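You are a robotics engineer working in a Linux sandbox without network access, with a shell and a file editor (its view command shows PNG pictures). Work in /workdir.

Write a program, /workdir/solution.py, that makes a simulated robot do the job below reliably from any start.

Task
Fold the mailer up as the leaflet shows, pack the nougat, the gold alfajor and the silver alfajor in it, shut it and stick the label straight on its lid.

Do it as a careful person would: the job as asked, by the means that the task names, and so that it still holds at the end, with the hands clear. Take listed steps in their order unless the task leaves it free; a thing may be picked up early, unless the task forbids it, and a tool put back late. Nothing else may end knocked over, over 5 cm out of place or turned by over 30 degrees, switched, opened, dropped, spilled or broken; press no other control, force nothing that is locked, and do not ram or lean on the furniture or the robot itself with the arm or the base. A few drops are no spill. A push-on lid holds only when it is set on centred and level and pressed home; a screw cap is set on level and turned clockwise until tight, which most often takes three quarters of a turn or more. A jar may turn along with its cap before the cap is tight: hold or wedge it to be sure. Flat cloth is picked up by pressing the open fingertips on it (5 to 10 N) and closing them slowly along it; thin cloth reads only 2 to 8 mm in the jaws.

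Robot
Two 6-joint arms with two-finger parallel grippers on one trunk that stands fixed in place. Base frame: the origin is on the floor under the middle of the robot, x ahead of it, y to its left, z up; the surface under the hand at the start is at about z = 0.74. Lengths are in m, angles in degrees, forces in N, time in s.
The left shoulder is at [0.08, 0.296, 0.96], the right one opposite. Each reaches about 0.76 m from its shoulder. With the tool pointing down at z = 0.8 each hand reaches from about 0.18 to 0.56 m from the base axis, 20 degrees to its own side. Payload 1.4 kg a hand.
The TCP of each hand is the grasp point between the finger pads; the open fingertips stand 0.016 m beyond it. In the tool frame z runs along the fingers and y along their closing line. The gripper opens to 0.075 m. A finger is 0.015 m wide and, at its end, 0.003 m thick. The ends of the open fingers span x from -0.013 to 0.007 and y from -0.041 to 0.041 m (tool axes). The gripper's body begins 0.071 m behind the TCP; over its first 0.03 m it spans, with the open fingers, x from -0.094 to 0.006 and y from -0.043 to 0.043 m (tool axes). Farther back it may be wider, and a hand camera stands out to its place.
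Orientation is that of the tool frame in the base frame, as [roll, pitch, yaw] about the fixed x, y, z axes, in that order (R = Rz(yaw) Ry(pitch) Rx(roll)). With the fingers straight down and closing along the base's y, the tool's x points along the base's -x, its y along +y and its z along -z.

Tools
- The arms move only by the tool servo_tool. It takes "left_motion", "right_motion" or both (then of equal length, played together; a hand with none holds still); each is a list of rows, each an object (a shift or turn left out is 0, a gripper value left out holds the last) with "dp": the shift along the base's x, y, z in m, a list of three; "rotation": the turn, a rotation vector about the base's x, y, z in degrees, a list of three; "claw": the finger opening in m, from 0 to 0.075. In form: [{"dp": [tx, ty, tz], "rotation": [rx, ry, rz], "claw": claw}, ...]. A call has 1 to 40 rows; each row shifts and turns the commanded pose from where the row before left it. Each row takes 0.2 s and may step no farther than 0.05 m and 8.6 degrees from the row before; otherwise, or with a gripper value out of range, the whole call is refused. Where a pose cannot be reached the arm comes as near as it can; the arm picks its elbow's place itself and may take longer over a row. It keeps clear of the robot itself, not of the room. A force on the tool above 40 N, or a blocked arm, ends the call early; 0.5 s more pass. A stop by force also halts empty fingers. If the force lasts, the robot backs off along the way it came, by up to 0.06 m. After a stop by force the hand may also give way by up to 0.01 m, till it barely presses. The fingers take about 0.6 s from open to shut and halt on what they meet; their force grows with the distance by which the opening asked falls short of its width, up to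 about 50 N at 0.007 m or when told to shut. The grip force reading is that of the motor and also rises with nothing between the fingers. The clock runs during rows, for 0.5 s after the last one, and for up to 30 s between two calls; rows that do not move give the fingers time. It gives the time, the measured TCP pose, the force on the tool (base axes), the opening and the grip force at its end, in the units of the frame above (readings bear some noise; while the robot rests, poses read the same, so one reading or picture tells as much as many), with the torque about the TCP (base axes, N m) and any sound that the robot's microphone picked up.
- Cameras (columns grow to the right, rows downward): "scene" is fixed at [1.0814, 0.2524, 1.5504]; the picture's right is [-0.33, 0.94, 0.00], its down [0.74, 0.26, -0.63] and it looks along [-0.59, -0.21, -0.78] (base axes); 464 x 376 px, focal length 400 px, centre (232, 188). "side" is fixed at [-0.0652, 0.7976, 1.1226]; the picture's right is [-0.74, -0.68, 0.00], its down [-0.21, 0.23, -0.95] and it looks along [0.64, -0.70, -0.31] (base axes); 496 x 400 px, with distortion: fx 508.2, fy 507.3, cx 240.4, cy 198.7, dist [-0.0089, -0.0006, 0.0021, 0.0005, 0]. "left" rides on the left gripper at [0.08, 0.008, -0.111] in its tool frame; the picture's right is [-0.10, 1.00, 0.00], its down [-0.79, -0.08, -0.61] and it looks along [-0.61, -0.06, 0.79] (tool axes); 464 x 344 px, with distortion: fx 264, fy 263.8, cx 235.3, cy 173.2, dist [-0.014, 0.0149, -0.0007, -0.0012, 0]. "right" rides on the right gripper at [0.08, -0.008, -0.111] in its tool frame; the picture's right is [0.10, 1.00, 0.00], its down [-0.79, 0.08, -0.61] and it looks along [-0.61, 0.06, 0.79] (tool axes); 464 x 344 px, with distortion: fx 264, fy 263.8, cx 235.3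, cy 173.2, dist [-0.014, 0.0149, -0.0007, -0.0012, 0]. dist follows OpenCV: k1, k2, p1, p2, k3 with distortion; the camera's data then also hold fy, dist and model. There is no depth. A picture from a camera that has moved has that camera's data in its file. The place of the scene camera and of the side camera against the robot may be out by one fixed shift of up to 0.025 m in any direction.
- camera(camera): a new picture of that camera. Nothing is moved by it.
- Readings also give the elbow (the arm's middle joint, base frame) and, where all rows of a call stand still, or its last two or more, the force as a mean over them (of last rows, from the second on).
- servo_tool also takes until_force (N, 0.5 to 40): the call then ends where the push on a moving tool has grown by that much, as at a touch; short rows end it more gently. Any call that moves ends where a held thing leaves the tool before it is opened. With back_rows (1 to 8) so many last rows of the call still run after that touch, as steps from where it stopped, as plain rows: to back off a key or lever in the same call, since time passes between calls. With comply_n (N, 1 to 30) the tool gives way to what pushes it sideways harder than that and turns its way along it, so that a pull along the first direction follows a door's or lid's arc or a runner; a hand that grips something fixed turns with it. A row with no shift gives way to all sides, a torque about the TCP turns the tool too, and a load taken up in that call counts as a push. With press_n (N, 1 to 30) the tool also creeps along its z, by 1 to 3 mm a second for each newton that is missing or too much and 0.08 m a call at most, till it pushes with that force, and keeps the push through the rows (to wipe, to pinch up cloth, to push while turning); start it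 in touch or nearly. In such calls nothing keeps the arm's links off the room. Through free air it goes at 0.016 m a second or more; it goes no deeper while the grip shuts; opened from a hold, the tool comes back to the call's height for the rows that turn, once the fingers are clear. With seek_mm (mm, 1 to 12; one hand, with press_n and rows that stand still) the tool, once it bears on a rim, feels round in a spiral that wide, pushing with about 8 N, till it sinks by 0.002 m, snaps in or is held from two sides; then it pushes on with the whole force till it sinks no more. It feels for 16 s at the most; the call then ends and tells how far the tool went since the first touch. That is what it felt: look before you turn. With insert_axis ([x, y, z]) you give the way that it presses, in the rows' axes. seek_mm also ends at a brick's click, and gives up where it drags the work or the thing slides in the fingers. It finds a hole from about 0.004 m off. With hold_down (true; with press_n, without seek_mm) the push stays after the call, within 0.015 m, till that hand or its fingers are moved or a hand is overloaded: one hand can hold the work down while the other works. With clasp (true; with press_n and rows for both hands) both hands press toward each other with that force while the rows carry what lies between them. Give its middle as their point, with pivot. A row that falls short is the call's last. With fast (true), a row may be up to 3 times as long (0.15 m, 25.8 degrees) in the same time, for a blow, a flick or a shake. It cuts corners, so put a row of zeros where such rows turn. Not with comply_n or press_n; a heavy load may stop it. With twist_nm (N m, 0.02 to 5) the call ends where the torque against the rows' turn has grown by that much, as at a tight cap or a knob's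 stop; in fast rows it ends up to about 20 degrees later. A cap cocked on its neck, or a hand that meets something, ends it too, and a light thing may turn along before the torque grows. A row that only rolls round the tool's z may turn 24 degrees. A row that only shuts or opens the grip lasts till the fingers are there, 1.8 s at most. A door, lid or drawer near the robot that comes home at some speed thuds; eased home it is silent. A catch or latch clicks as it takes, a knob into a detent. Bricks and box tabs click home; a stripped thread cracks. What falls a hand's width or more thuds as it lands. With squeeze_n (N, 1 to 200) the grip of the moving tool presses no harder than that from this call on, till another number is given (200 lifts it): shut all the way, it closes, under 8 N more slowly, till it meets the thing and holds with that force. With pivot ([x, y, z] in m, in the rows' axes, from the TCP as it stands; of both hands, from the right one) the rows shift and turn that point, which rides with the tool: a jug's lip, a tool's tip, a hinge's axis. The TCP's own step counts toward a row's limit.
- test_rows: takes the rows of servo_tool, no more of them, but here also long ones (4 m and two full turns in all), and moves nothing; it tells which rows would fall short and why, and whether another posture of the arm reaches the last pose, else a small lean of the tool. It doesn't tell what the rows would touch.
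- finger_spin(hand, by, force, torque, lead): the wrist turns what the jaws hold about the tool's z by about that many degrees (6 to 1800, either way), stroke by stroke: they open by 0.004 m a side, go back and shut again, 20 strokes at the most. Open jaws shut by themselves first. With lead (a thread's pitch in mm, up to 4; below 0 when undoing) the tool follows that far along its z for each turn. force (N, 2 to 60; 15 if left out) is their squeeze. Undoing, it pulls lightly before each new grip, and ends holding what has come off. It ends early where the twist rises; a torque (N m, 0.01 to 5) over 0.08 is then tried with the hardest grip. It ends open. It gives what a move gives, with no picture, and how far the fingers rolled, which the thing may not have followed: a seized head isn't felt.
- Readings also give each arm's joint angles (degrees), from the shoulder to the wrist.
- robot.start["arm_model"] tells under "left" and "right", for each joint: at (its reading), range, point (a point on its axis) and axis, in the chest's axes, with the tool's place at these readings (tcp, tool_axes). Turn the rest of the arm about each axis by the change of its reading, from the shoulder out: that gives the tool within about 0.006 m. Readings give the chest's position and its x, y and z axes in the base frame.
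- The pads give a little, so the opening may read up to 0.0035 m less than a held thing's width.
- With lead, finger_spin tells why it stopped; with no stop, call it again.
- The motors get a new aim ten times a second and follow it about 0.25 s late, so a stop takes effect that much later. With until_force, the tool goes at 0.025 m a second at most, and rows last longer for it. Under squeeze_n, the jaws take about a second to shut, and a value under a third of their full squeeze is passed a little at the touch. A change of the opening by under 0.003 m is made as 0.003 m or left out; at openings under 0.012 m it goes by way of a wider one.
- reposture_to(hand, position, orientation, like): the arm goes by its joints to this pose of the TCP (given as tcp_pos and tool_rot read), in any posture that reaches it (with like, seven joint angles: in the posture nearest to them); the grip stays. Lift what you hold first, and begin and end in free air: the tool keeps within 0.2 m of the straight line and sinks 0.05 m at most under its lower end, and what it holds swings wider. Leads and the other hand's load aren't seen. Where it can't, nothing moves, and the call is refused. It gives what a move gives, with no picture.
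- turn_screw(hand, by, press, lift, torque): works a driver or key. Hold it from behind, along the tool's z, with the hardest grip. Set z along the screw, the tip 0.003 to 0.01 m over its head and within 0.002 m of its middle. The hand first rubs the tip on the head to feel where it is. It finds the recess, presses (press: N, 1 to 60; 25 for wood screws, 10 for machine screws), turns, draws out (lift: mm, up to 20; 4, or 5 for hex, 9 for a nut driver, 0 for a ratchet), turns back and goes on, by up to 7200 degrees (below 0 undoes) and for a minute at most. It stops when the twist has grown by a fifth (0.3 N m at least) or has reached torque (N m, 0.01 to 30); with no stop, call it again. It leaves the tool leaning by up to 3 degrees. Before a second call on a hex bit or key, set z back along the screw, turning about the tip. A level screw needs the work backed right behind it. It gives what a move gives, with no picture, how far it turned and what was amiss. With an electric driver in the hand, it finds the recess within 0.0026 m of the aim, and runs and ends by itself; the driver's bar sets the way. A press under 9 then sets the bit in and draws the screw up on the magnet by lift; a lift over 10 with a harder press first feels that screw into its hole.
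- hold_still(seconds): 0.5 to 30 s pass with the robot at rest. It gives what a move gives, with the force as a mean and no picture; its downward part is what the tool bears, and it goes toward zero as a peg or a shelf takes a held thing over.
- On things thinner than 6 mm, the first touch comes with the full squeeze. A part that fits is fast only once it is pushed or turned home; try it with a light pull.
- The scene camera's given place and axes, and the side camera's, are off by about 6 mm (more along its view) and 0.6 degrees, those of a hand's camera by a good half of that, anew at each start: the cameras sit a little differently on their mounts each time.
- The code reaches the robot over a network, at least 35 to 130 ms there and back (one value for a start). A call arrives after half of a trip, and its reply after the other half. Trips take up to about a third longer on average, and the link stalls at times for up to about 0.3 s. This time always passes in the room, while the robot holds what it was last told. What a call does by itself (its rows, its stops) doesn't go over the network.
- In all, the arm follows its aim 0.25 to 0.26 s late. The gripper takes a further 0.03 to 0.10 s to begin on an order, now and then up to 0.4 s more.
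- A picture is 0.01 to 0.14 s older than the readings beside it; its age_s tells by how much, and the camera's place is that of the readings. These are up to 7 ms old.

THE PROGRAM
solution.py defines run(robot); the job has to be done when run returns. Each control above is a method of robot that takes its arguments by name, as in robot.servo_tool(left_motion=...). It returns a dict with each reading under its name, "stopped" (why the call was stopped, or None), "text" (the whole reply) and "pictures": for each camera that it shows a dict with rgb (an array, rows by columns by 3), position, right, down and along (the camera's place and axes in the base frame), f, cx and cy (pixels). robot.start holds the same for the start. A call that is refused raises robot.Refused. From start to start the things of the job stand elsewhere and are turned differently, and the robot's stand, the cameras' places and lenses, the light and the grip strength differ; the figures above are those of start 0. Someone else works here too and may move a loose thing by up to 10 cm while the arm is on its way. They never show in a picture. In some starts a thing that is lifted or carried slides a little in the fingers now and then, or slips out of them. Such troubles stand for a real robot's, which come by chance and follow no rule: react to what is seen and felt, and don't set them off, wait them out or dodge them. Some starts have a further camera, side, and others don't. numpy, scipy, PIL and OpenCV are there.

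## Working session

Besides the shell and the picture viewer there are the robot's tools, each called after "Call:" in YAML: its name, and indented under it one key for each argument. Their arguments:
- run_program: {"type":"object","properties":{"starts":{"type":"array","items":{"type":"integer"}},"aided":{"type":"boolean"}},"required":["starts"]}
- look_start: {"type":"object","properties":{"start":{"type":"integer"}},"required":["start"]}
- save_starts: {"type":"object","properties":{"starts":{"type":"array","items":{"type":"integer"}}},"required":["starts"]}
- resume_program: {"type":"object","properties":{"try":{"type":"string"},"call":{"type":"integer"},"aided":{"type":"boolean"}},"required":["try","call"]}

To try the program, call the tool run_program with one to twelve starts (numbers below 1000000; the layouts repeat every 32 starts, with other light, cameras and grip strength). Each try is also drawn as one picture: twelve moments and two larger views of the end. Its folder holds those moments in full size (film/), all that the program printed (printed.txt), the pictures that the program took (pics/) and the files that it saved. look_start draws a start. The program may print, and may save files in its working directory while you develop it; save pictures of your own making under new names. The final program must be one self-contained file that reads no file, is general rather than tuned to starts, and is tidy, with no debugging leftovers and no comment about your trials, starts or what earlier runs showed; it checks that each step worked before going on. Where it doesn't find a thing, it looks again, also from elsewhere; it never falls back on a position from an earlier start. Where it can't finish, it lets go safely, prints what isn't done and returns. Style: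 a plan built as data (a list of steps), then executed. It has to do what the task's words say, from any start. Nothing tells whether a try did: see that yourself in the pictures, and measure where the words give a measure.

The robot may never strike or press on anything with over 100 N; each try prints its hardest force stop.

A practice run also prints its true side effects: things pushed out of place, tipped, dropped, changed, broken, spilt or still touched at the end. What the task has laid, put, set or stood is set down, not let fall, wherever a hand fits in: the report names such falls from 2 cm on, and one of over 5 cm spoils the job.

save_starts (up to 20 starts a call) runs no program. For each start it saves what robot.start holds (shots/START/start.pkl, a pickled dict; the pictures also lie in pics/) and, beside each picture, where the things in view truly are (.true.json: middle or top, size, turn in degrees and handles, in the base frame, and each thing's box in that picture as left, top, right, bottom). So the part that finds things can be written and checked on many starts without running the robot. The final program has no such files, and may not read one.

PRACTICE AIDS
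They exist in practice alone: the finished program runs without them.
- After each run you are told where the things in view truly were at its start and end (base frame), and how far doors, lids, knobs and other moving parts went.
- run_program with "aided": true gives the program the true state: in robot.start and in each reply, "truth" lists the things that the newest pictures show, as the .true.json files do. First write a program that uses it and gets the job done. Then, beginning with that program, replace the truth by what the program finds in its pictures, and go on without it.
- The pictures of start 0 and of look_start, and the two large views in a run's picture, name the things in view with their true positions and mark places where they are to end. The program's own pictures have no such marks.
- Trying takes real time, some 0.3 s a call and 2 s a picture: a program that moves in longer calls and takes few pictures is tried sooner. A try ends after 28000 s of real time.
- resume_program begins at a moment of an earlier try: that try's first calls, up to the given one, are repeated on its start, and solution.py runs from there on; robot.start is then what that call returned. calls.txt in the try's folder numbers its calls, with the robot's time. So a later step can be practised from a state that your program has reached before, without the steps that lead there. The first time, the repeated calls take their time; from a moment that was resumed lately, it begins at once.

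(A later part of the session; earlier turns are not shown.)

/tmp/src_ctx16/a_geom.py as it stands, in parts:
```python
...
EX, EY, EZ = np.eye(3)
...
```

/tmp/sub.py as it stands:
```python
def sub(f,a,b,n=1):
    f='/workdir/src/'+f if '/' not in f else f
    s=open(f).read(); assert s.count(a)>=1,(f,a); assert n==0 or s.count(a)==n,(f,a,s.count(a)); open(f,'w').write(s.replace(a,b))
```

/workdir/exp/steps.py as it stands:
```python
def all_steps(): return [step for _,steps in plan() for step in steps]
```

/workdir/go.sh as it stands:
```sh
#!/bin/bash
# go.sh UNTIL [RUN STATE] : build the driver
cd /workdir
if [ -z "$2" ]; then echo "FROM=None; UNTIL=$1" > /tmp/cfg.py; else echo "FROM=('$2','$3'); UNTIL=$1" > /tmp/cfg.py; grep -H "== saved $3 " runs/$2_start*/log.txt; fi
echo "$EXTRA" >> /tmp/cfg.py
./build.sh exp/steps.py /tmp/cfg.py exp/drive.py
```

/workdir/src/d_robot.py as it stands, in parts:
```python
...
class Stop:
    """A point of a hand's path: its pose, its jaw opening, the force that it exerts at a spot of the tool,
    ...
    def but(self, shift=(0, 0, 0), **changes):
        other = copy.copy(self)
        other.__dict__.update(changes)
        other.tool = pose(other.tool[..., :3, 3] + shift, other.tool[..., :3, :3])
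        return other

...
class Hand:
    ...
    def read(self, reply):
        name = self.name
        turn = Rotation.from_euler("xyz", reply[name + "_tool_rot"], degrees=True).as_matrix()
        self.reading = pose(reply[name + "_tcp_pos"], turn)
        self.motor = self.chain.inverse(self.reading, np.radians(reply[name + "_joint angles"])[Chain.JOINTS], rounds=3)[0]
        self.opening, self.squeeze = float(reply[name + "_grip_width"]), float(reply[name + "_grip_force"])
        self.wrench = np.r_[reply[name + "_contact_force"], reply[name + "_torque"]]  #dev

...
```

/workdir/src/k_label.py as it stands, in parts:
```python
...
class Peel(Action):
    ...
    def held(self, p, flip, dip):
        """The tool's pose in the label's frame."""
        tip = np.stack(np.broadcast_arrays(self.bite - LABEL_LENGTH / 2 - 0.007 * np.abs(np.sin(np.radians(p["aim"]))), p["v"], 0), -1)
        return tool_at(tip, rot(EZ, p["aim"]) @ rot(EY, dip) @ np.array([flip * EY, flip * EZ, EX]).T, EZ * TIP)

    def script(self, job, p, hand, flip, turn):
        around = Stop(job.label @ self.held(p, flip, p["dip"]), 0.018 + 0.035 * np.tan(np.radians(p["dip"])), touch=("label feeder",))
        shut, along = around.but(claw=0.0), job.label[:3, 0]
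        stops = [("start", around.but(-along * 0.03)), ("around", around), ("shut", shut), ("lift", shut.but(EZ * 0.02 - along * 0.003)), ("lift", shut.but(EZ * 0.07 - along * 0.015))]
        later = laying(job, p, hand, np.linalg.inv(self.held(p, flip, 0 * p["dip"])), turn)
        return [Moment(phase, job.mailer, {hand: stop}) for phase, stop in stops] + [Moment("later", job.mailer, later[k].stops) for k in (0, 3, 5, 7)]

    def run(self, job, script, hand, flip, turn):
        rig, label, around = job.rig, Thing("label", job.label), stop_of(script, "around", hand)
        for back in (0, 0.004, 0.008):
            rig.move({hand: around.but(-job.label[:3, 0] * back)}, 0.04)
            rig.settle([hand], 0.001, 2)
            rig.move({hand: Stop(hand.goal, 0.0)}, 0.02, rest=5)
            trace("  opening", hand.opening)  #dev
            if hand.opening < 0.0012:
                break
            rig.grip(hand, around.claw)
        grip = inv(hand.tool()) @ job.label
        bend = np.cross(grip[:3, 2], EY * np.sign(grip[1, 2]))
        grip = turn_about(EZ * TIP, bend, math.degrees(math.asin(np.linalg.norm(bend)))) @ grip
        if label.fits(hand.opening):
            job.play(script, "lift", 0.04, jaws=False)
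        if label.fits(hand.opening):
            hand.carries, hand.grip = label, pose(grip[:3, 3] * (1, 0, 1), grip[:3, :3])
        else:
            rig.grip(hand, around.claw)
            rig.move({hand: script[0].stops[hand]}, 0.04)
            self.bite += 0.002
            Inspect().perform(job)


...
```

```bash
cd /workdir; cat > /tmp/e.py <<'EOF'
exec(open('/tmp/sub.py').read())
sub('k_label.py', '''        around = Stop(job.label @ self.held(p, flip, p["dip"]), 0.018 + 0.035 * np.tan(np.radians(p["dip"])), touch=("label feeder",))
''','''        around = Stop(job.label @ self.held(p, flip, p["dip"]), 0.018 + 0.035 * np.tan(np.radians(p["dip"])), touch=("label feeder",))
        around = around.but(EZ * (0, -0.005, 0.005, -0.008)[self.misses % 4])
''')
sub('k_label.py','''            self.bite += 0.002
''','''            self.bite, self.misses = self.bite + 0.002, self.misses + 1
''')
EOF
python3 /tmp/e.py; cat /tmp/sub.py; ./final.sh; cat src/i_pack.py src/j_shut.py
```

```text
def sub(f,a,b,n=1):
    f='/workdir/src/'+f if '/' not in f else f
    s=open(f).read(); assert s.count(a)>=1,(f,a); assert n==0 or s.count(a)==n,(f,a,s.count(a)); open(f,'w').write(s.replace(a,b))
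undefined set()
unused []
unread attrs []
2879 lines False


# ---------------------------------------------------------------- packing

GENTLE = 3.5
HEEL = vec(0.007, 0, TIP)


def grasp(hand, thing, centre, turn, pitch):
    """The stop with the open jaws round a thing, if that lay at this centre."""
    heading = bearing(hand, centre) + turn
    axes = facing(heading if thing.round else heading + wrap(yaw_of(thing.frame) - heading, 180), pitch)
    tool = tool_at(centre, axes, vec(-0.002, 0, TIP - 0.004))
    tool[..., 2, 3] = tool_at(EZ * (TABLE + 0.003), axes, HEEL)[..., 2, 3]
    return Stop(tool, min(0.075, 2 * thing.halves[1] + 0.024), touch=("table",))


class Drag(Action):
    """Draws a thing that the jaws cannot get at to a better place, under a fingertip."""

    tries, PRESS = 6, 3.5
    WAYS = np.array([rot(EZ, turn) @ EX * length for turn in range(0, 360, 15) for length in (0.04, 0.08, 0.12, 0.17)])

    def __init__(self, name, side):
        self.name, self.side, self.ignores = name, side, (name,)

    def done(self, job):
        return self.name not in job.things or job.plan(Pick(self.name, self.side))[0] < 0.7

    def ways(self, job):
        """The shifts that leave the thing best within reach and clear of all else."""
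        hand, thing, solids = job.rig.hands[self.side], job.things[self.name], job.solids(self.ignores)
        path = thing.frame[:3, 3] + np.multiply.outer(np.linspace(0, 1, 6), self.WAYS)
        clear = distances(path, {**solids, **solids_of(job.mailer)}).min(-1) - thing.halves[0]
        reach = np.linalg.norm((path[-1] - hand.chain.points[0])[:, :2], axis=1)
        tight = judge([Moment("later", job.mailer, {hand: grasp(hand, thing, path[-1], np.arange(-100, 101, 20)[:, None], 31)})], solids, ())[1].min(0)
        cost = ((reach - 0.43) / 0.15) ** 2 + 6 * tight + 5 * np.linalg.norm(self.WAYS, axis=1) + (np.maximum(0.06 - job.inside(path[-1]), 0) / 0.01) ** 2
        cost += (np.maximum(0.06 - clear[-1], 0) / 0.03) ** 2 + 100 * (clear < np.minimum(clear[0], 0.015) - 0.001).any(0)
        return [(hand, way) for way in self.WAYS[np.argsort(cost)[:3]]]

    def ranges(self, job, *way):
        return {"turn": (-100, 100), "lean": (10, 35, 64)}

    def look(self, job):
        job.find(self.name)

    def script(self, job, p, hand, way):
        thing = job.things[self.name]
        top = apply(thing.frame, EZ * thing.halves[2])
        axes = rot(rot(EZ, bearing(hand, top)) @ EY, -p["lean"]) @ facing(bearing(hand, top) + p["turn"])
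        down = Stop(tool_at(top, axes, foremost(axes, -EZ)), 0.0, -self.PRESS * EZ)
        pulling = down.but(force=self.PRESS * (0.5 * unit(way) - EZ))
        there = pulling.but(way)
        stops = [("start", down.but(EZ * 0.05, force=NO_FORCE)), ("near", down.but(EZ * 0.008, force=NO_FORCE)), ("press", down.but(force=NO_FORCE)),
                 ("press", down), ("drag", pulling), ("drag", pulling.but(way / 2)), ("drag", there),
                 ("leave", there.but(force=NO_FORCE)), ("leave", there.but(EZ * 0.06, force=NO_FORCE))]
        return [Moment(phase, job.mailer, {hand: stop}) for phase, stop in stops]

    def run(self, job, script, hand, way):
        job.play(script, "near", 0.08)
        job.rig.settle([hand], 0.0015, 2)
        job.play(script, "press", 0.02)
        job.play(script, "drag", 0.04)
        job.play(script, "leave", 0.08)
        job.find(self.name)


class Pick(Action):
    """Takes a thing off the table with a gentle grip. A touch of the table tells how much higher the hand is than it reads,
    and so how much farther along the line of sight the thing lies."""

    tries = 3

    def __init__(self, name, side):
        self.name, self.side, self.ignores = name, side, (name,)

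    def done(self, job):
        return self.name not in job.things

    def ways(self, job):
        return [(job.rig.hands[self.side],)]

    def ranges(self, job, hand):
        return {"turn": (-110, 110), "pitch": (24, 34, 38)}

    def look(self, job):
        job.find(self.name)

    def script(self, job, p, hand):
        thing = job.things[self.name]
        around = grasp(hand, thing, thing.frame[:3, 3], p["turn"], p["pitch"])
        held = around.but(claw=2 * thing.halves[1])
        stops = [("start", around.but(EZ * 0.06)), ("near", around.but(EZ * 0.022)), ("around", around), ("lift", held.but(EZ * 0.01)), ("lift", held.but(EZ * 0.1))]
        return [Moment(phase, job.mailer, {hand: stop}) for phase, stop in stops]

    def run(self, job, script, hand):
        thing, rig, around = job.things[self.name], job.rig, stop_of(script, "around", hand)
        sight = thing.frame[:3, 3] - (hand.tool() @ hand.mount)[:3, 3]
        job.play(script, "near", 0.08)
        rig.settle([hand], 0.0015, 2)
        rig.move({hand: [around, around.but(-EZ * 0.004, force=-3 * EZ)]}, 0.04)
        farther = sight / sight[2] * np.clip(apply(hand.tool(), HEEL)[2] - TABLE, -0.012, 0.008)
        show_move(job, "felt %s" % (1000 * farther).round(), [hand])  #dev
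        rig.move({hand: [around.but(EZ * farther[2]), around.but(farther)]}, 0.03)
        rig.settle([hand], 0.002, 2)
        show_move(job, "around", [hand])  #dev
        rig.grip(hand, 0.0, squeeze_n=GENTLE)
        grip = inv(hand.tool()) @ pose(farther) @ thing.frame
        grip[1, 3] = 0
        trace("  opening", hand.opening, hand.squeeze)  #dev
        if thing.fits(hand.opening) and not job.play(script, "lift", 0.08, jaws=False):
            rig.wait(2.0)
        if thing.fits(hand.opening):
            hand.carries, hand.grip = job.things.pop(self.name), grip
        else:
            rig.grip(hand, 0.075, squeeze_n=200)
            rig.move({hand: script[0].stops[hand]}, 0.08)


class Put(Action):
    """Sets the thing that a hand carries down in the box."""

    def __init__(self, name, side, place):
        self.name, self.side, self.place = name, side, pose((*place, 0))

    def done(self, job):
        return self.name in job.packed

    def ways(self, job):
        return [(job.rig.hands[self.side],)]

    def ranges(self, job, hand):
        taken = math.degrees(math.acos(-hand.grip[2, 2]))
        return {"heading": (-20, 0, 20) if hand.carries.round else (-4, 0, 4), "pitch": (taken - 8, taken, taken + 8), "roll": (-10, 0, 10)}

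    def script(self, job, p, hand):
        thing, frame = hand.carries, job.mailer.frame
        axes, place = facing(yaw_of(frame) + p["heading"], p["pitch"], p["roll"]), job.rest(thing, self.place)[:3, 3]
        slanted = np.abs((axes @ hand.grip[:3, :3])[..., 2, :]) @ thing.halves - thing.halves[2]
        tool = tool_at(apply(frame, place) + scaled(slanted + 0.002, EZ), axes, hand.grip[:3, 3])
        down = Stop(tool, 2 * thing.halves[1], touch=("base", *job.packed))
        loose, out = down.but(claw=down.claw + 0.008), apply(frame, (-0.01, 0.5 * place[1], 0.115)) - apply(frame, place)
        stops = [("start", down.but(out)), ("down", down.but(EZ * 0.05)), ("down", down.but(EZ * 0.012)), ("set", down), ("open", loose),
                 ("leave", loose.but(EZ * 0.025)), ("leave", loose.but(out))]
        return [Moment(phase, job.mailer, {hand: stop}) for phase, stop in stops]

    def run(self, job, script, hand):
        done = job.play(script, "down", 0.06, jaws=False)
        job.check_grip(hand, done)
        job.rig.settle([hand], 0.0015, 2)
        job.play(script, "set", 0.03, jaws=False)
        job.packed[self.name], hand.carries = Thing(self.name, job.rest(hand.carries, inv(job.mailer.frame) @ hand.tool() @ hand.grip)), None
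        job.rig.grip(hand, stop_of(script, "open", hand).claw, squeeze_n=200)
        job.play(script, "leave", 0.06)


# ---------------------------------------------------------------- shutting the lid

LONG_DWELL = 14.0


class Flap(Action):
    """Creases the tuck flap in a pinch from the side. The lid leans back meanwhile, which leaves the wrist more of a turn."""

    tries, PEAK, OPENING = 3, {"lid": -11.0, "flap": 98.0}, 0.026

    def done(self, job):
        return job.mailer["flap"] > 45

    def ways(self, job):
        return [(job.other(job.kept[0]), flip) for flip in (1, -1)]

    def ranges(self, job, hand, flip):
        return {"u": (0.272, 0.28, 0.284), "v": (-0.045, 0.045), "aim": (110, 250)}

    def script(self, job, p, hand, flip):
        mailer = job.mailer
        peak, rest = mailer.folded(self.PEAK), mailer.folded({"lid": 0, "flap": set_after(self.PEAK["flap"])})

        def grip(shape, claw=0.0):
            return Stop(pinching(shape, "flap", p["u"], p["v"], p["aim"], flip), claw, touch=("flap",))

        around, loose = grip(mailer, self.OPENING), grip(rest, self.OPENING)
        return [Moment("start", mailer, {hand: around.back(0.04)}), Moment("around", mailer, {hand: around}), Moment("shut", mailer, {hand: grip(mailer)}),
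                *(Moment("fold", shape, {hand: grip(shape)}) for shape in shapes_between(mailer, peak, 28)),
                *(Moment("ease", shape, {hand: grip(shape)}) for shape in shapes_between(peak, rest, 28)),
                Moment("leave", rest, {hand: loose}), Moment("leave", rest, {hand: loose.back(0.04)})]

    def run(self, job, script, hand, flip):
        rig = job.rig
        job.play(script, "around", 0.06)
        job.play(script, "shut", 0.02)
        rig.grip(hand, 0.0)
        trace("  opening", hand.opening)  #dev
        if 0.001 < hand.opening < 0.005:
            job.play(script, "fold", 0.08)
            rig.wait(LONG_DWELL)
            show_move(job, "dwell", [hand])  #dev
            job.play(script, "ease", 0.1)
            rig.grip(hand, self.OPENING)
            job.play(script, "leave", 0.08)
            job.mailer = script[-1].mailer
        else:
            rig.move({hand: [stop_of(script, "around", hand), script[0].stops[hand]]}, 0.08)
        job.look({"flap": range(0, 90, 10), "lid": range(-10, 40, 8)}, shift=0.01, turn=3, reach=24)


WINGS = tuple(side + " wing" for side in SIDES)


class Wings(Action):
    """Each hand pinches a wing. Together they break the lid's crease, and then each in turn creases its wing while the other gives it room."""

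    tries, OPENING = 3, 0.024
    # Phase, lid, left wing, right wing.
    COURSE = [("lid", 25, 0, 0), ("left", 6, 40, 25), ("left", 6, 80, 40), ("left", 6, 110, 40), ("right", 6, 78, 70), ("right", 6, 50, 108), ("ease", 6, 58, 60)]

    def done(self, job):
        return min(job.mailer[wing] for wing in WINGS) > 35

    def ranges(self, job):
        return {side + " " + name: span for side in SIDES for name, span in {"u": (0.185, 0.19, 0.196), "aim": (100, 150)}.items()}

    def script(self, job, p):
        mailer = job.mailer

        def moment(phase, shape, claw=0.0, back=0.0, force=NO_FORCE):
            return Moment(phase, shape, {job.rig.hands[side]: Stop(pinching(shape, side + " wing", p[side + " u"], s * 0.115, -s * p[side + " aim"], -s), claw,
                                                                   touch=(side + " wing", side + " wing root")).back(back).but(force=force) for side, s in SIDES.items()})

        course = [moment(phase, mailer.folded({"lid": lid, **dict(zip(WINGS, wings))}), force=-EZ * (phase != "ease")) for phase, lid, *wings in self.COURSE]
        return [moment("start", mailer, self.OPENING, 0.04), moment("around", mailer, self.OPENING), moment("shut", mailer), *course,
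                moment("leave", course[-1].mailer, self.OPENING), moment("leave", course[-1].mailer, self.OPENING, 0.04)]

    def run(self, job, script):
        rig, hands = job.rig, list(job.rig.hands.values())
        job.play(script, "around", 0.06)
        job.play(script, "shut", 0.02)
        rig.wait(0.6)
        trace("  opening", [hand.opening for hand in hands])  #dev
        if all(0.001 < hand.opening < 0.005 for hand in hands):
            for phase, dwell in (("lid", 1.0), ("left", LONG_DWELL), ("right", LONG_DWELL)):
                job.play(script, phase, 0.08)
                rig.wait(dwell)
            job.play(script, "ease", 0.1)
            job.play(script, "leave", 0.05)
            job.mailer = script[-1].mailer
        else:
            rig.move({hand: [stop_of(script, "around", hand), script[0].stops[hand]] for hand in hands}, 0.08)
        job.look({"lid": range(0, 16, 5), **dict.fromkeys(WINGS, range(0, 75, 8))}, shift=0.01, turn=3, reach=24)


LID_ENTERED = 22.0


def look_at_lid(job):
    """Brings the lid and the flap up to date. Where the lid has swung back, the wings are out of the box."""
    job.look({"lid": range(0, 90, 7), "flap": range(40, 130, 10)}, shift=0.015, turn=4, reach=32)
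    if job.mailer["lid"] < LID_ENTERED:
        job.mailer = job.mailer.folded(dict.fromkeys(WINGS, 62))
        job.look(dict.fromkeys(WINGS, range(40, 90, 8)))


class Enter(Action):
    """From either side, a fingertip presses the wing in while the other finger gets behind the lid.
    If the box has stayed in its place, the hands then lower the lid till the wings are well inside the walls."""

    tries, PEAK, LID = 1, 106.0, 54.0

    def done(self, job):
        return job.mailer["lid"] >= LID_ENTERED

    def ranges(self, job):
        return {side + " aim": (95, 115, 138) for side in SIDES}

    def script(self, job, p):
        mailer = job.mailer

        def moment(phase, lid, wing, force, off=0.0, behind=0.008):
            shape, stops = mailer.folded({"lid": lid, **{name: max(wing, mailer[name]) for name in WINGS}}), {}
            for side, s in SIDES.items():
                angle, reach = math.radians(shape[side + " wing"]), np.interp(lid, (30, self.LID), (0.04, 0.032)) + 0.007 * (wing < 88)
                v = 0.0723 + reach * math.cos(angle) + CARD / 2 * math.sin(angle) + off
                fore, rear = reach * math.sin(angle), -CARD / 2 - behind
                tool = pinching(shape, "lid", 0.196, s * v, -s * p[side + " aim"], -s) @ pose((-0.007, -s * (fore + rear) / 2, 0))
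                push = force * (-s * mailer.frame[:3, 1] + lid / 90 * shape.poses()[INDEX["lid"], :3, 2])
                stops[job.rig.hands[side]] = Stop(tool, fore - rear, push, ("lid", side + " wing", side + " wing root"))
            return Moment(phase, shape, stops)

        lid = mailer["lid"]
        return [moment("start", lid, 0, 0, 0.04), moment("near", lid, 0, 0, 0.01), moment("fold", lid, 0, 0),
                moment("fold", lid, 85, 1.0), moment("fold", lid, self.PEAK, 1.6),
                *(moment("lower", angle, self.PEAK, 1.6, 0, 0) for angle in np.linspace(lid, self.LID, 5)),
                moment("leave", self.LID, 90, 0, 0.012, 0.004), moment("leave", self.LID, 90, 0, 0.04, 0.004)]

    def run(self, job, script):
        before = job.mailer
        job.play(script, "near", 0.06)
        job.play(script, "fold", 0.04)
        job.mailer = before.folded(dict.fromkeys(WINGS, self.PEAK))
        job.look(shift=0.015, turn=4, reach=32)
        if np.linalg.norm(gap(before.frame, job.mailer.frame)[:3]) > 0.018:
            job.rig.move(script[0].stops, 0.06)
            job.mailer = Mailer(job.mailer.frame, before.angles)
        else:
            job.play(script, "lower", 0.06)
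            job.rig.wait(LONG_DWELL)
            show_move(job, "dwell", job.rig.hands.values())  #dev
            job.play(script, "leave", 0.06)
            job.mailer = job.mailer.folded({"lid": set_after(self.LID), **dict.fromkeys(WINGS, 88)})
        look_at_lid(job)


class Tuck(Action):
    """One hand bears down on a side wall with one finger and rolls over it, so that its other finger sets the lid's angle.
    A finger of the other hand sweeps the flap's edge inward and dips in behind the front wall as a shoehorn."""

    tries, OPENING, SPAN, PRESS = 1, 0.04, 0.072, 12.0
    # Phase, lid, flap and the push on the lid; the shoehorn's place before and above the front wall's top, its tilt and its push.
    COURSE = [("hold", 51, 45, 1.2, 0.062, 0.030, -3, 0.0), ("sweep", 51, 45, 1.2, 0.045, 0.030, -3, 0.0), ("sweep", 49, 66, 1.8, 0.035, 0.020, 0, 2.4),
              ("sweep", 45, 85, 2.0, 0.020, 0.012, 2, 3.4), ("sweep", 42, 100, 2.0, 0.005, 0.008, 4, 3.7), ("sweep", 42, 117, 2.0, -0.015, 0.008, 8, 3.9),
              ("dip", 46, 114, 2.5, -0.015, -0.014, 14, 2.6), ("enter", 58, 112, 4.5, -0.014, -0.013, 24, 2.4), ("enter", 68, 112, 4.5, -0.014, -0.011, 28, 2.2),
              ("out", 68, 104, 4.5, -0.006, 0.004, 28, 0.0), ("out", 68, 100, 4.5, 0.025, 0.035, 28, 0.0)]

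    def done(self, job):
        return job.mailer["lid"] > 78

    def ways(self, job):
        return [(hand, job.other(hand)) for hand in job.rig.hands.values()]

    def ranges(self, job, guide, holder):
        return {"v": sorted(holder.side * v for v in (0.0, 0.03, 0.032)), "lean": (0, 10, 35), "pitch": (2, 5, 25), "heading": (0, 28)}

    def script(self, job, p, guide, holder):
        mailer, side = job.mailer, holder.side
        frame = mailer.frame[:3, :3]
        foot, slant = vec(0.007, side * (self.SPAN / 2 + 0.0015), TIP), np.sin(np.radians(p["heading"]))
        ahead = 0.036 - 0.05 * slant
        horn = np.stack(np.broadcast_arrays(np.clip(p["lean"] * 0.002, -0.007, 0.007), guide.side * (self.OPENING / 2 + 0.003), TIP), -1)

        def hold(lid, push=0.0, press=self.PRESS):
            slope = 1 / math.tan(math.radians(lid))
            rise = (ahead * slope + CARD / 2 * (math.hypot(1, slope) - 1)) / (self.SPAN + 0.003)
            roll = np.minimum(np.degrees(np.arctan(slant * slope) + np.arcsin(np.minimum(rise / np.hypot(1, slant * slope), 1))), 53)
            point = apply(mailer.frame, vec(HALF_DEPTH, side * 0.077, HEIGHT + CARD / 2) - scaled(ahead, EX))
            tool = tool_at(point, frame @ rot(EZ, -side * p["heading"]) @ rot(EX, -side * roll) @ facing(0, p["pitch"]), foot)
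            force = push * frame @ rot(EY, -lid) @ -EX - press * EZ
            return Stop(tool, self.SPAN, force, ("all",), foot * (1, 1 - 2 * push / (push + press + 1e-9), 1))

        def lead(out, up, tilt, push):
            point = apply(mailer.frame, np.stack(np.broadcast_arrays(-HALF_DEPTH - out, p["v"], HEIGHT + up), -1))
            tool = tool_at(point, frame @ rot(EY, -tilt) @ facing(-90 * guide.side, p["lean"]), horn)
            return Stop(tool, self.OPENING, push * frame @ rot(EY, 9 - tilt) @ EX, ("lid", "flap", "front"))

        course = [Moment(phase, mailer.folded({"lid": lid, "flap": flap}), {guide: lead(*rest), holder: hold(lid, push)}) for phase, lid, flap, push, *rest in self.COURSE]
        light, shut = hold(mailer["lid"] - 3, 0, 0), mailer.folded({"lid": 90, "flap": 90})
        return [Moment("start", mailer, {guide: course[0].stops[guide].but(-frame[:, 0] * 0.01), holder: light.but(EZ * 0.035)}),
                Moment("near", mailer, {holder: light.but(EZ * 0.006)}), Moment("hold", mailer, {holder: light}), Moment("hold", mailer, {holder: hold(mailer["lid"] - 3)}),
                *course, Moment("shut", shut.folded({"lid": 80}), {holder: hold(80, 5, 8)}), Moment("shut", shut, {holder: hold(90, 9, 5)}),
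                Moment("leave", shut, {holder: hold(90, 0, 0)}), Moment("leave", shut, {holder: hold(90, 0, 0).but(EZ * 0.06)})]

    def run(self, job, script, guide, holder):
        rig = job.rig
        job.play(script, "near", 0.06)
        rig.settle([holder], 0.001, 3)
        job.play(script, "hold", 0.04)
        for moment in script:
            if moment.phase == "sweep":
                self.check_hold(job, script, holder)
                rig.move(moment.stops, 0.03)
                show_move(job, "sweep", [guide, holder])  #dev
        self.check_hold(job, script, holder)
        for further in (0, 0.006, 0.012):
            inward = job.mailer.frame[:3, 0] * further
            rig.move({guide: stop_of(script, "sweep", guide).but(inward)}, 0.03)
            rig.settle([guide], 0.002, 2)
            show_move(job, "settled", [guide, holder])  #dev
            rig.move({guide: stop_of(script, "dip", guide).but(inward)}, 0.02)
            show_move(job, "dipped", [guide, holder])  #dev
            if guide.tool()[2, 3] < guide.goal[2, 3] + 0.011:
                break
        job.play(script, "enter", 0.04)
        job.play(script, "out", 0.05)
        self.check_hold(job, script, holder)
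        job.mailer = job.mailer.folded({"lid": 68, "flap": 100})
        job.look({"lid": range(40, 80, 8), "flap": range(40, 110, 10)}, shift=0.01, turn=3)
        if job.mailer["flap"] > 85 and job.mailer["lid"] > 58:
            job.play(script, "shut", 0.04)
            rig.wait(LONG_DWELL)
            show_move(job, "dwell", [holder])  #dev
            job.play(script, "leave", 0.06)
            job.mailer = job.mailer.folded({"lid": 90, "flap": 90})
        else:
            rig.move({holder: [holder.held().but(force=NO_FORCE), script[0].stops[holder]]}, 0.08)
        look_at_lid(job)

    def check_hold(self, job, script, holder):
        """If the finger has slipped off the side wall, both hands back away."""
        if holder.tool()[2, 3] < holder.goal[2, 3] - 0.02:
            job.rig.move({holder: Stop(holder.tool()).but(job.mailer.frame[:3, 1] * holder.side * 0.02)}, 0.06)
            job.rig.move(script[0].stops, 0.06)
            job.park()
            look_at_lid(job)
            raise Unfinished("a finger slips off the side wall")
```

```bash
cd /workdir; cat /tmp/dryall.py; cat src/d_robot.py
```

```text
exec(open('/workdir/exp/offline.py').read().split("if __name__")[0])
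import sys
QUIET=True
trace=lambda *a: None
def put_hands(job,sc):
    for m in sc:
        if m.phase=='later': continue
        job.mailer=m.mailer
        for h,st in m.stops.items(): h.motor=h.solve(st.tool)[0]-h.offset; h.goal=st.tool; h.claw=float(st.claw); h.load=st.load(); h.touch=st.touch
def shift(job,a):
    M=a.goal@inv(job.mailer.frame); job.mailer=Mailer(a.goal,job.mailer.angles)
    for h in job.kept: h.goal=M@h.goal; h.motor=h.solve(h.goal)[0]-h.offset
    return '%s(%.2f %.2f %.0f)'%(type(a).__name__,*a.goal[:2,3],yaw_of(a.goal))
def dry_step(job,a,skip=False):
    nm=type(a).__name__
    if isinstance(a,(Calibrate,Survey,Smooth,Stick,Inspect)): return
    if isinstance(a,Release): job.kept=[h for h in job.kept if h.name not in a.names]; return
    if isinstance(a,(Slide,Shift)): return None if a.done(job) else shift(job,a)
    if isinstance(a,Move):
        if a.done(job): return
        r=dry_step(job,Keep()); r+=' Move'+shift(job,a.shift); job.kept=[]; return r
    if isinstance(a,Drag):
        out=[]
        while not a.done(job) and len(out)<5:
            w,p,way=job.plan(a); job.things[a.name].frame=pose(way[1])@job.things[a.name].frame; out.append('%.2f%s'%(w,way[1][:2].round(2)))
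        return 'Drag '+','.join(out) if out else None
    if a.done(job): return
    if skip and isinstance(a,(Pry,Carry)) and not getattr(a,'keep',0):
        job.mailer=job.mailer.folded({a.panel:a.enough+4}) if isinstance(a,Pry) else a.rest(job.mailer); return
    worst,p,way=job.plan(a); sc=a.script(job,p,*way)
    if worst>VERB:
        globals()['trace']=print; print('>>',nm,getattr(a,'panel',''),[getattr(w,'name',w) for w in way],{k:round(v,3) for k,v in p.items()}); judge.verbose=worst-0.1; judge(sc,job.solids(a.ignores),job.kept); judge.verbose=False; globals()['trace']=lambda *a: None
    if isinstance(a,Pick):
        h=way[0]; h.grip=inv(stop_of(sc,'around',h).tool)@job.things[a.name].frame; h.carries=job.things.pop(a.name)
    if isinstance(a,Put):
        h=way[0]; job.packed[a.name]=Thing(a.name,job.rest(h.carries,a.place)); h.carries=None
    put_hands(job,sc)
    if isinstance(a,Pry): job.mailer=job.mailer.folded({a.panel:a.enough+4})
    if isinstance(a,Enter): job.mailer=job.mailer.folded({'lid':30,**dict.fromkeys(WINGS,88)})
    if getattr(a,'keep',0) or isinstance(a,(Keep,Hold)): job.kept.append(way[0])
    return '%s%s %.2f%s'%(nm[:5],way[0].name[0] if way else '',worst,'!' if worst>1 else '')
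VERB=1.05
if __name__=='__main__':
  skip=sys.argv[1]=='skip'
  for s in map(int,sys.argv[2:]):
    job=layout_job(s); out=[dry_step(job,a,skip) for a in all_steps()]
    print('L',s,' '.join(o for o in out if o),flush=True)


# ---------------------------------------------------------------- the robot

TIP = 0.016
FRICTION = np.radians([0.41, 0.32, 0.48, 1.0, 0.92, 0.93])
FRICTION_PER_LOAD = np.radians([0, 0.14, 0.13, 0.14, 0, 0])
SCATTER = np.radians([0.12, 0.2, 0.3, 0.3, 0.15, 0.15])
BACKLASH = np.radians([0.13, 0.10, 0.06, 0.17, 0.12, 0.14])
STIFFNESS = vec(80, 80, 80, 10, 10, 10)
ROW_TIME = 0.2


class Unfinished(Exception):
    """A step could not be done."""


class Stop:
    """A point of a hand's path: its pose, its jaw opening, the force that it exerts at a spot of the tool,
    and what its fingers may touch. The pose may be an array of candidates."""

    def __init__(self, tool, claw=None, force=(0, 0, 0), touch=(), spot=(0, 0, TIP)):
        self.tool, self.claw, self.force, self.touch, self.spot = tool, claw, np.asarray(force, float), touch, spot

    def load(self):
        return np.r_[self.force, self.spot]

    def but(self, shift=(0, 0, 0), **changes):
        other = copy.copy(self)
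        other.__dict__.update(changes)
        other.tool = pose(other.tool[..., :3, 3] + shift, other.tool[..., :3, :3])
        return other

    def carried(self, motion):
        return self.but(tool=motion @ self.tool)

    def back(self, distance):
        """Drawn back along the fingers, without force."""
        return self.but(self.tool[..., :3, 2] * -np.asarray(distance)[..., None], force=np.zeros(3))


class Hand:
    """One arm: what its motors read, where it was told to be, and where its tool truly is."""

    def __init__(self, name, start):
        self.name, self.side = name, SIDES[name]
        self.chain = Chain(start["arm_model"][name], np.array(start["chest position"]))
        self.offset = np.zeros(6)
        self.lean = np.zeros(6)
        self.habit = np.tile([1.0, 0.0], (6, 1))
        self.habit_doubt = np.tile(np.diag([0.15, math.radians(0.25)]) ** 2, (6, 1, 1))
        self.calibrated, self.adrift, self.carries, self.grip = False, False, None, None
        self.read(start)
        self.aim = self.reading.copy()
        self.goal = self.tool()
        self.claw, self.load, self.touch = self.opening, np.zeros(6), ()
        self.mount = self.nominal_mount = inv(self.reading) @ View(start["pictures"][name]).given

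    def read(self, reply):
        name = self.name
        turn = Rotation.from_euler("xyz", reply[name + "_tool_rot"], degrees=True).as_matrix()
        self.reading = pose(reply[name + "_tcp_pos"], turn)
        self.motor = self.chain.inverse(self.reading, np.radians(reply[name + "_joint angles"])[Chain.JOINTS], rounds=3)[0]
        self.opening, self.squeeze = float(reply[name + "_grip_width"]), float(reply[name + "_grip_force"])
        self.wrench = np.r_[reply[name + "_contact_force"], reply[name + "_torque"]]  #dev

    def joints(self):
        return self.motor + self.offset - BACKLASH * self.lean

    def tool(self):
        return self.chain.forward(self.joints())

    def limits(self, spare=0.0):
        low = self.chain.low + self.offset + 0.035
        low[2] = max(low[2], math.radians(21))
        return low + spare, self.chain.high + self.offset - 0.035 - spare

    def solve(self, target, seed=None, spare=0.0):
        """True joint angles for a pose, and by how much it is missed; spare keeps them off their limits."""
        limits = self.limits(spare)
        return self.chain.inverse(target, np.clip(self.chain.postures(target)[0], *limits) if seed is None else seed, limits)

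    def band(self, q):
        return FRICTION + FRICTION_PER_LOAD * np.abs(self.chain.load(q))

    def lead(self, q, lean):
        """How far a command has to be ahead of the motors to keep them going that way."""
        return self.habit[:, 0] * self.band(q) * lean + self.habit[:, 1]

    def asked(self):
        return self.chain.inverse(self.aim, self.motor)[0]

    def learn(self, moved):
        """Adapts the friction's size and bias to how far the joints trail after a move through free air."""
        miss = self.asked() - self.motor - self.lead(self.motor, self.lean)
        for j, band in enumerate(self.band(self.motor)):
            if moved[j] and abs(miss[j]) < 0.02:
                slope = vec(band * self.lean[j], 1)
                spread = self.habit_doubt[j] @ slope
                gain = spread / (slope @ spread + SCATTER[j] ** 2)
                self.habit[j] += gain * miss[j]
                self.habit_doubt[j] -= 0.9 * np.outer(gain, spread)

    def held(self):
        """The stop at which the hand was last told to stay."""
        return Stop(self.goal, self.claw, self.load[:3], self.touch, self.load[3:])

    def command(self, q, lean, load):
        """The pose to ask for, so that the joints rest at q when they come from the side of lean and exert the load."""
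        jac, tool = self.chain.jacobian(q)
        torques = jac.T @ np.r_[load[:3], np.cross(tool[:3, :3] @ load[3:], load[:3])]
        wanted = q - self.offset + BACKLASH * lean + self.lead(q, lean) + torques / STIFFNESS
        return self.chain.forward(np.clip(wanted, self.chain.low + 0.006, self.chain.high - 0.006))

    def push(self):
        """The force that the tool exerts, as far as the joints' lag shows it while they move."""
        torque = STIFFNESS * (self.asked() - self.motor - self.lead(self.motor, self.lean))
        weight = 1 / (STIFFNESS * SCATTER)
        return np.linalg.lstsq(self.chain.jacobian(self.motor)[0][:3].T * weight[:, None], torque * weight, rcond=None)[0]


def between(a, b, share):
    return nudge(a, gap(a, b) * share)


def row_of(step):
    return {"dp": step[:3].tolist(), "rotation": np.degrees(step[3:]).tolist()}


class Rig:
    """Moves the hands along paths of true tool poses and takes pictures whose poses are corrected."""

    def __init__(self, robot):
        self.robot = robot
        self.hands = {name: Hand(name, robot.start) for name in SIDES}
        self.left, self.right = self.hands["left"], self.hands["right"]
        self.fixed = [name for name in ("scene", "side") if name in robot.start["pictures"]]
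        self.fixed_pose = {}
        self.card_green = {}
        self.clicks = 0
        self.reply = robot.start  #dev

    def take(self, reply):
        self.reply = reply  #dev
        self.clicks += sum(line.count("click") for line in reply["text"].split("\n") if line.startswith("heard"))
        for hand in self.hands.values():
            hand.read(reply)
        return reply

    def play(self, commands, claws=None, **options):
        """Sends commanded poses, one a row, as many for each hand. Tells whether all rows ran."""
        rows = {hand: [] for hand in commands}
        last = {hand: hand.aim for hand in commands}
        for k in range(len(next(iter(commands.values())))):
            steps = {hand: gap(last[hand], poses[k]) for hand, poses in commands.items()}
            parts = int(max(max(np.linalg.norm(d[:3]) / 0.048, np.linalg.norm(d[3:]) / 0.145) for d in steps.values())) + 1
            for hand, d in steps.items():
                for _ in range(parts):
                    row = row_of(d / parts)
                    if claws and hand in claws:
                        hand.claw = row["claw"] = float(np.clip(claws[hand][k], 0, 0.075))
                    rows[hand].append(row)
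                last[hand] = commands[hand][k]
        count = len(next(iter(rows.values())))
        for first in range(0, count, 40):
            motions = {hand.name + "_motion": part[first:first + 40] for hand, part in rows.items()}
            reply = self.take(self.robot.servo_tool(**motions, **options))
            if reply["stopped"] or "out of reach" in reply["text"]:
                trace("cut short", reply["stopped"], [line for line in reply["text"].split("\n") if "reach" in line])  #dev
                self.recover(commands)
                return False
        for hand in commands:
            hand.aim = last[hand]
        return True

    def allows(self, hand, commands):
        """Whether the robot finds that these commanded poses keep clear of itself."""
        poses = [hand.aim] + commands[::-(len(commands) // 40 + 1)][::-1]
        reply = self.robot.test_rows(**{hand.name + "_motion": [row_of(gap(*pair)) for pair in zip(poses, poses[1:])]})
        return "would meet" not in reply["text"]

    def anchor(self, hand):
        """Commands the pose where the hand is, so that its aim is known again."""
        hand.aim, hand.goal, hand.load = hand.reading.copy(), hand.tool(), np.zeros(6)
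        turn = Rotation.from_matrix(hand.aim[:3, :3]).as_euler("xyz", degrees=True)
        try:
            self.take(self.robot.reposture_to(hand=hand.name, position=hand.aim[:3, 3].tolist(), orientation=turn.tolist()))
            hand.adrift = False
        except self.robot.Refused:
            trace("anchor refused")  #dev
            hand.adrift = True

    def recover(self, moved):
        """A call that ends early resets the aims of both hands. A hand that was only bearing down takes up its load again."""
        for hand in self.hands.values():
            held = hand.held()
            self.anchor(hand)
            if hand not in moved and held.force.any():
                self.move({hand: held}, 0.05, jaws=False)

    def follow(self, tracks, rest=1, jaws=True, probe=False, **options):
        """Runs tracks of rows (true joint angles, opening, load), leading each joint by its friction; with probe, only if the robot allows."""
        commands, claws = {}, {}
        for hand, track in tracks.items():
            track = track + track[-1:] * rest
            lean, before, commands[hand] = hand.lean.copy(), hand.joints(), []
            for q, _, load in track:
                moving = np.abs(q - before) > 0.002
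                lean = np.where(moving, np.sign(q - before), lean)
                before = np.where(moving, q, before)
                commands[hand].append(hand.command(q, lean, load))
            if probe and not self.allows(hand, commands[hand]):
                return False
            claws[hand] = [claw for _, claw, _ in track]
            hand.lean, hand.goal, hand.load = lean, hand.chain.forward(track[-1][0]), track[-1][2]
        return self.play(commands, claws if jaws else None, **options)

    def move(self, paths, speed=0.12, free=False, **options):
        """Takes each hand through its stops: on straight lines, or by its joints where free."""
        paths = {hand: path if isinstance(path, list) else [path] for hand, path in paths.items()}
        legs = max(len(path) for path in paths.values())
        tracks = {hand: [] for hand in paths}
        at = {}
        for hand in paths:
            begin = hand.held() if hand.load[:3].any() else Stop(hand.tool(), hand.claw)
            at[hand] = (begin, hand.solve(begin.tool, hand.joints())[0])
        for leg in range(legs):
            ends, count = {}, 1
            for hand, path in paths.items():
                (begin, q), end = at[hand], path[min(leg, len(path) - 1)]
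                q_end = hand.solve(end.tool, None if free else q)[0]
                miss = np.linalg.norm(gap(hand.chain.forward(q_end), end.tool) * (1, 1, 1, 0.1, 0.1, 0.1))  #dev
                if miss > 0.002:  #dev
                    trace("miss", hand.name, round(miss, 4), np.degrees(q_end).round())  #dev
                ends[hand] = (end.but(claw=begin.claw if end.claw is None else end.claw), q_end)
                way = gap(begin.tool, end.tool)
                way = max(np.linalg.norm(way[:3]), 0.2 * np.linalg.norm(way[3:]), 0.2 * np.abs(q_end - q).max())
                count = max(count, math.ceil(way / (speed * ROW_TIME)), math.ceil(np.linalg.norm(end.force - begin.force) / 4))
            shares = np.arange(1, count + 1) / count
            if leg == legs - 1 and speed > 0.05:
                shares = np.r_[shares[:-1], 1 - 0.45 / count, 1 - 0.12 / count, 1]
            for hand in paths:
                (begin, q), (end, q_end) = at[hand], ends[hand]
                for share in shares:
                    q = at[hand][1] + (q_end - at[hand][1]) * share if free else hand.solve(between(begin.tool, end.tool, share), q)[0]
                    claw = begin.claw + (end.claw - begin.claw) * (np.clip(2.5 * share - 1, 0, 1) if free else share)
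                    tracks[hand].append((q, claw, begin.load() + (end.load() - begin.load()) * share))
                at[hand] = (end, q)
        for hand, path in paths.items():
            hand.touch = path[-1].touch
        done = self.follow(tracks, **options)
        if done and free:
            for hand, track in tracks.items():
                hand.learn(np.abs(track[-1][0] - track[-6:][0][0]) > 0.03)
        return done

    def insist(self, paths, speed, **options):
        """A move that is taken up again if it was cut short."""
        return self.move(paths, speed, **options) or self.move(paths, speed, **options)

    def grip(self, hand, opening, **options):
        """Moves the jaws alone."""
        self.play({hand: [hand.aim] * 3}, {hand: [opening] * 3}, **options)

    def wait(self, seconds):
        if self.take(self.robot.hold_still(seconds=seconds))["stopped"]:
            self.recover(())

    def settle(self, hands, within=0.001, tries=3):
        """Corrects what friction has left between the hands and their goals."""
        for _ in range(tries):
            off = [h for h in hands if np.linalg.norm(gap(h.tool(), h.goal)[:3]) > within]
            if not off:
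                return
            commands = {}
            for hand in off:
                error = hand.solve(hand.goal, hand.joints())[0] - hand.joints()
                wrong = np.abs(error) > 0.0015
                turning = wrong & (error * hand.lean <= 0)
                hand.lean = np.where(turning, np.sign(error), hand.lean)
                lead, needed = hand.asked() - hand.motor, hand.lead(hand.motor, hand.lean)
                lead = np.where(turning, needed + 2 * BACKLASH * hand.lean, np.where(wrong, (lead + needed) / 2, lead))
                wanted = np.clip(hand.motor + lead + error * wrong, hand.chain.low + 0.006, hand.chain.high - 0.006)
                commands[hand] = [hand.chain.forward(wanted)] * 2
            self.play(commands)

    def view(self, name, picture=None):
        """A picture from a camera, with its best known pose and the robot marked as hiding what it covers."""
        view = View(picture or self.robot.camera(camera=name)["pictures"][name])
        own = self.hands.get(name)
        if own:
            view.motor, view.lean = own.motor.copy(), own.lean.copy()
            points, axes, tool = own.chain.frames(own.joints())
            camera = tool @ own.mount
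            jac = np.vstack([np.cross(axes, camera[:3, 3] - points).T, axes.T])
            doubt = np.radians([0.12, 0.12, 0.15, 0.2, 0.2, 0.25] if own.calibrated else [1.5, 1.5, 1.5, 2, 2, 4])
            floor = [0.0005] * 3 + [0.001] * 3 if own.calibrated else [0.004] * 3 + [0.005] * 3
            view.expect(camera, jac @ np.diag(doubt ** 2) @ jac.T + np.diag(floor) ** 2)
        elif name in self.fixed_pose:
            view.expect(*self.fixed_pose[name])
        for hand in self.hands.values():
            points, _, tool = hand.chain.frames(hand.joints())
            exact = hand.calibrated and (own or name in self.fixed_pose)
            margin = 0.003 if exact and hand is own else 0.006 if exact or hand is own else 0.015
            for piece in gripper_pieces(hand.opening)[:-3 if hand is own else None]:
                view.hide(apply(tool, piece), margin)
            if hand is not own:
                for a, b in ((1, 2), (2, 3), (3, 5), (4, 5)):
                    view.hide(np.array([points[a], points[b], points[b] + 1e-3]), 0.045)
        if name not in self.card_green and card_colour(view) is not None:
            self.card_green[name] = card_colour(view)
        view.judge_by(self.card_green.get(name, CARD_GREEN))
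        view.name = name
        return view
```

```bash
cd /workdir; cp -r src /tmp/src_ctx18; ./go.sh 53; python3 -c "import ast;ast.parse(open('solution.py').read())"; sed -i "s/    put_hands(job,sc)\n//" /tmp/dryall.py; timeout 500 python3 /tmp/dryall.py all 3 2>&1 | tail -20
```

```text
>> Roll  ['right', 22] {'low u': np.float64(0.006), 'u': np.float64(0.025), 'low pitch': np.float64(22.321), 'pitch': np.float64(47.0), 'low roll': np.float64(58.799), 'roll': np.float64(41.652)}
  key shut ['right'] [(0.0, 0), (0.0, 0), (0.73, 14), (1.25, 26), (0.04, 39)] ['r:right inner', 'l:left front ear']
  key down ['right'] [(0.0, 0), (0.0, 0), (0.82, 27), (1.25, 26), (0.06, 39)] ['r:right outer', 'l:left front ear']
  key leave ['right'] [(0.0, 0), (0.0, 0), (0.42, 34), (1.25, 26), (0.06, 39)] ['l:left front ear']
  key leave ['right'] [(0.0, 0), (0.0, 0), (0.47, 34), (1.25, 26), (0.0, 0)] ['l:left front ear']
L 3 Slide(0.43 0.07 -8) Pryr 0.02 Carryl 0.25 Pryl 0.00 Carryl 0.25 Pryr 0.03 Carryr 0.66 Carryl 0.25 Carryl 0.25 Holdr 0.00 Carryl 0.89 Carryl 1.04! Rollr 1.25! Keepr 0.07 Shift(0.42 0.16 -1) Rolll 0.82 Shift(0.43 0.01 -4) Pickl 0.00 Putl 0.77 Pickr 0.00 Putr 0.79 Pickr 0.00 Putr 0.31 Keepr 0.74 Flapl 0.38 Wings 0.27 Enter 0.49 Tuckl 0.61 Peelr 0.21
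```

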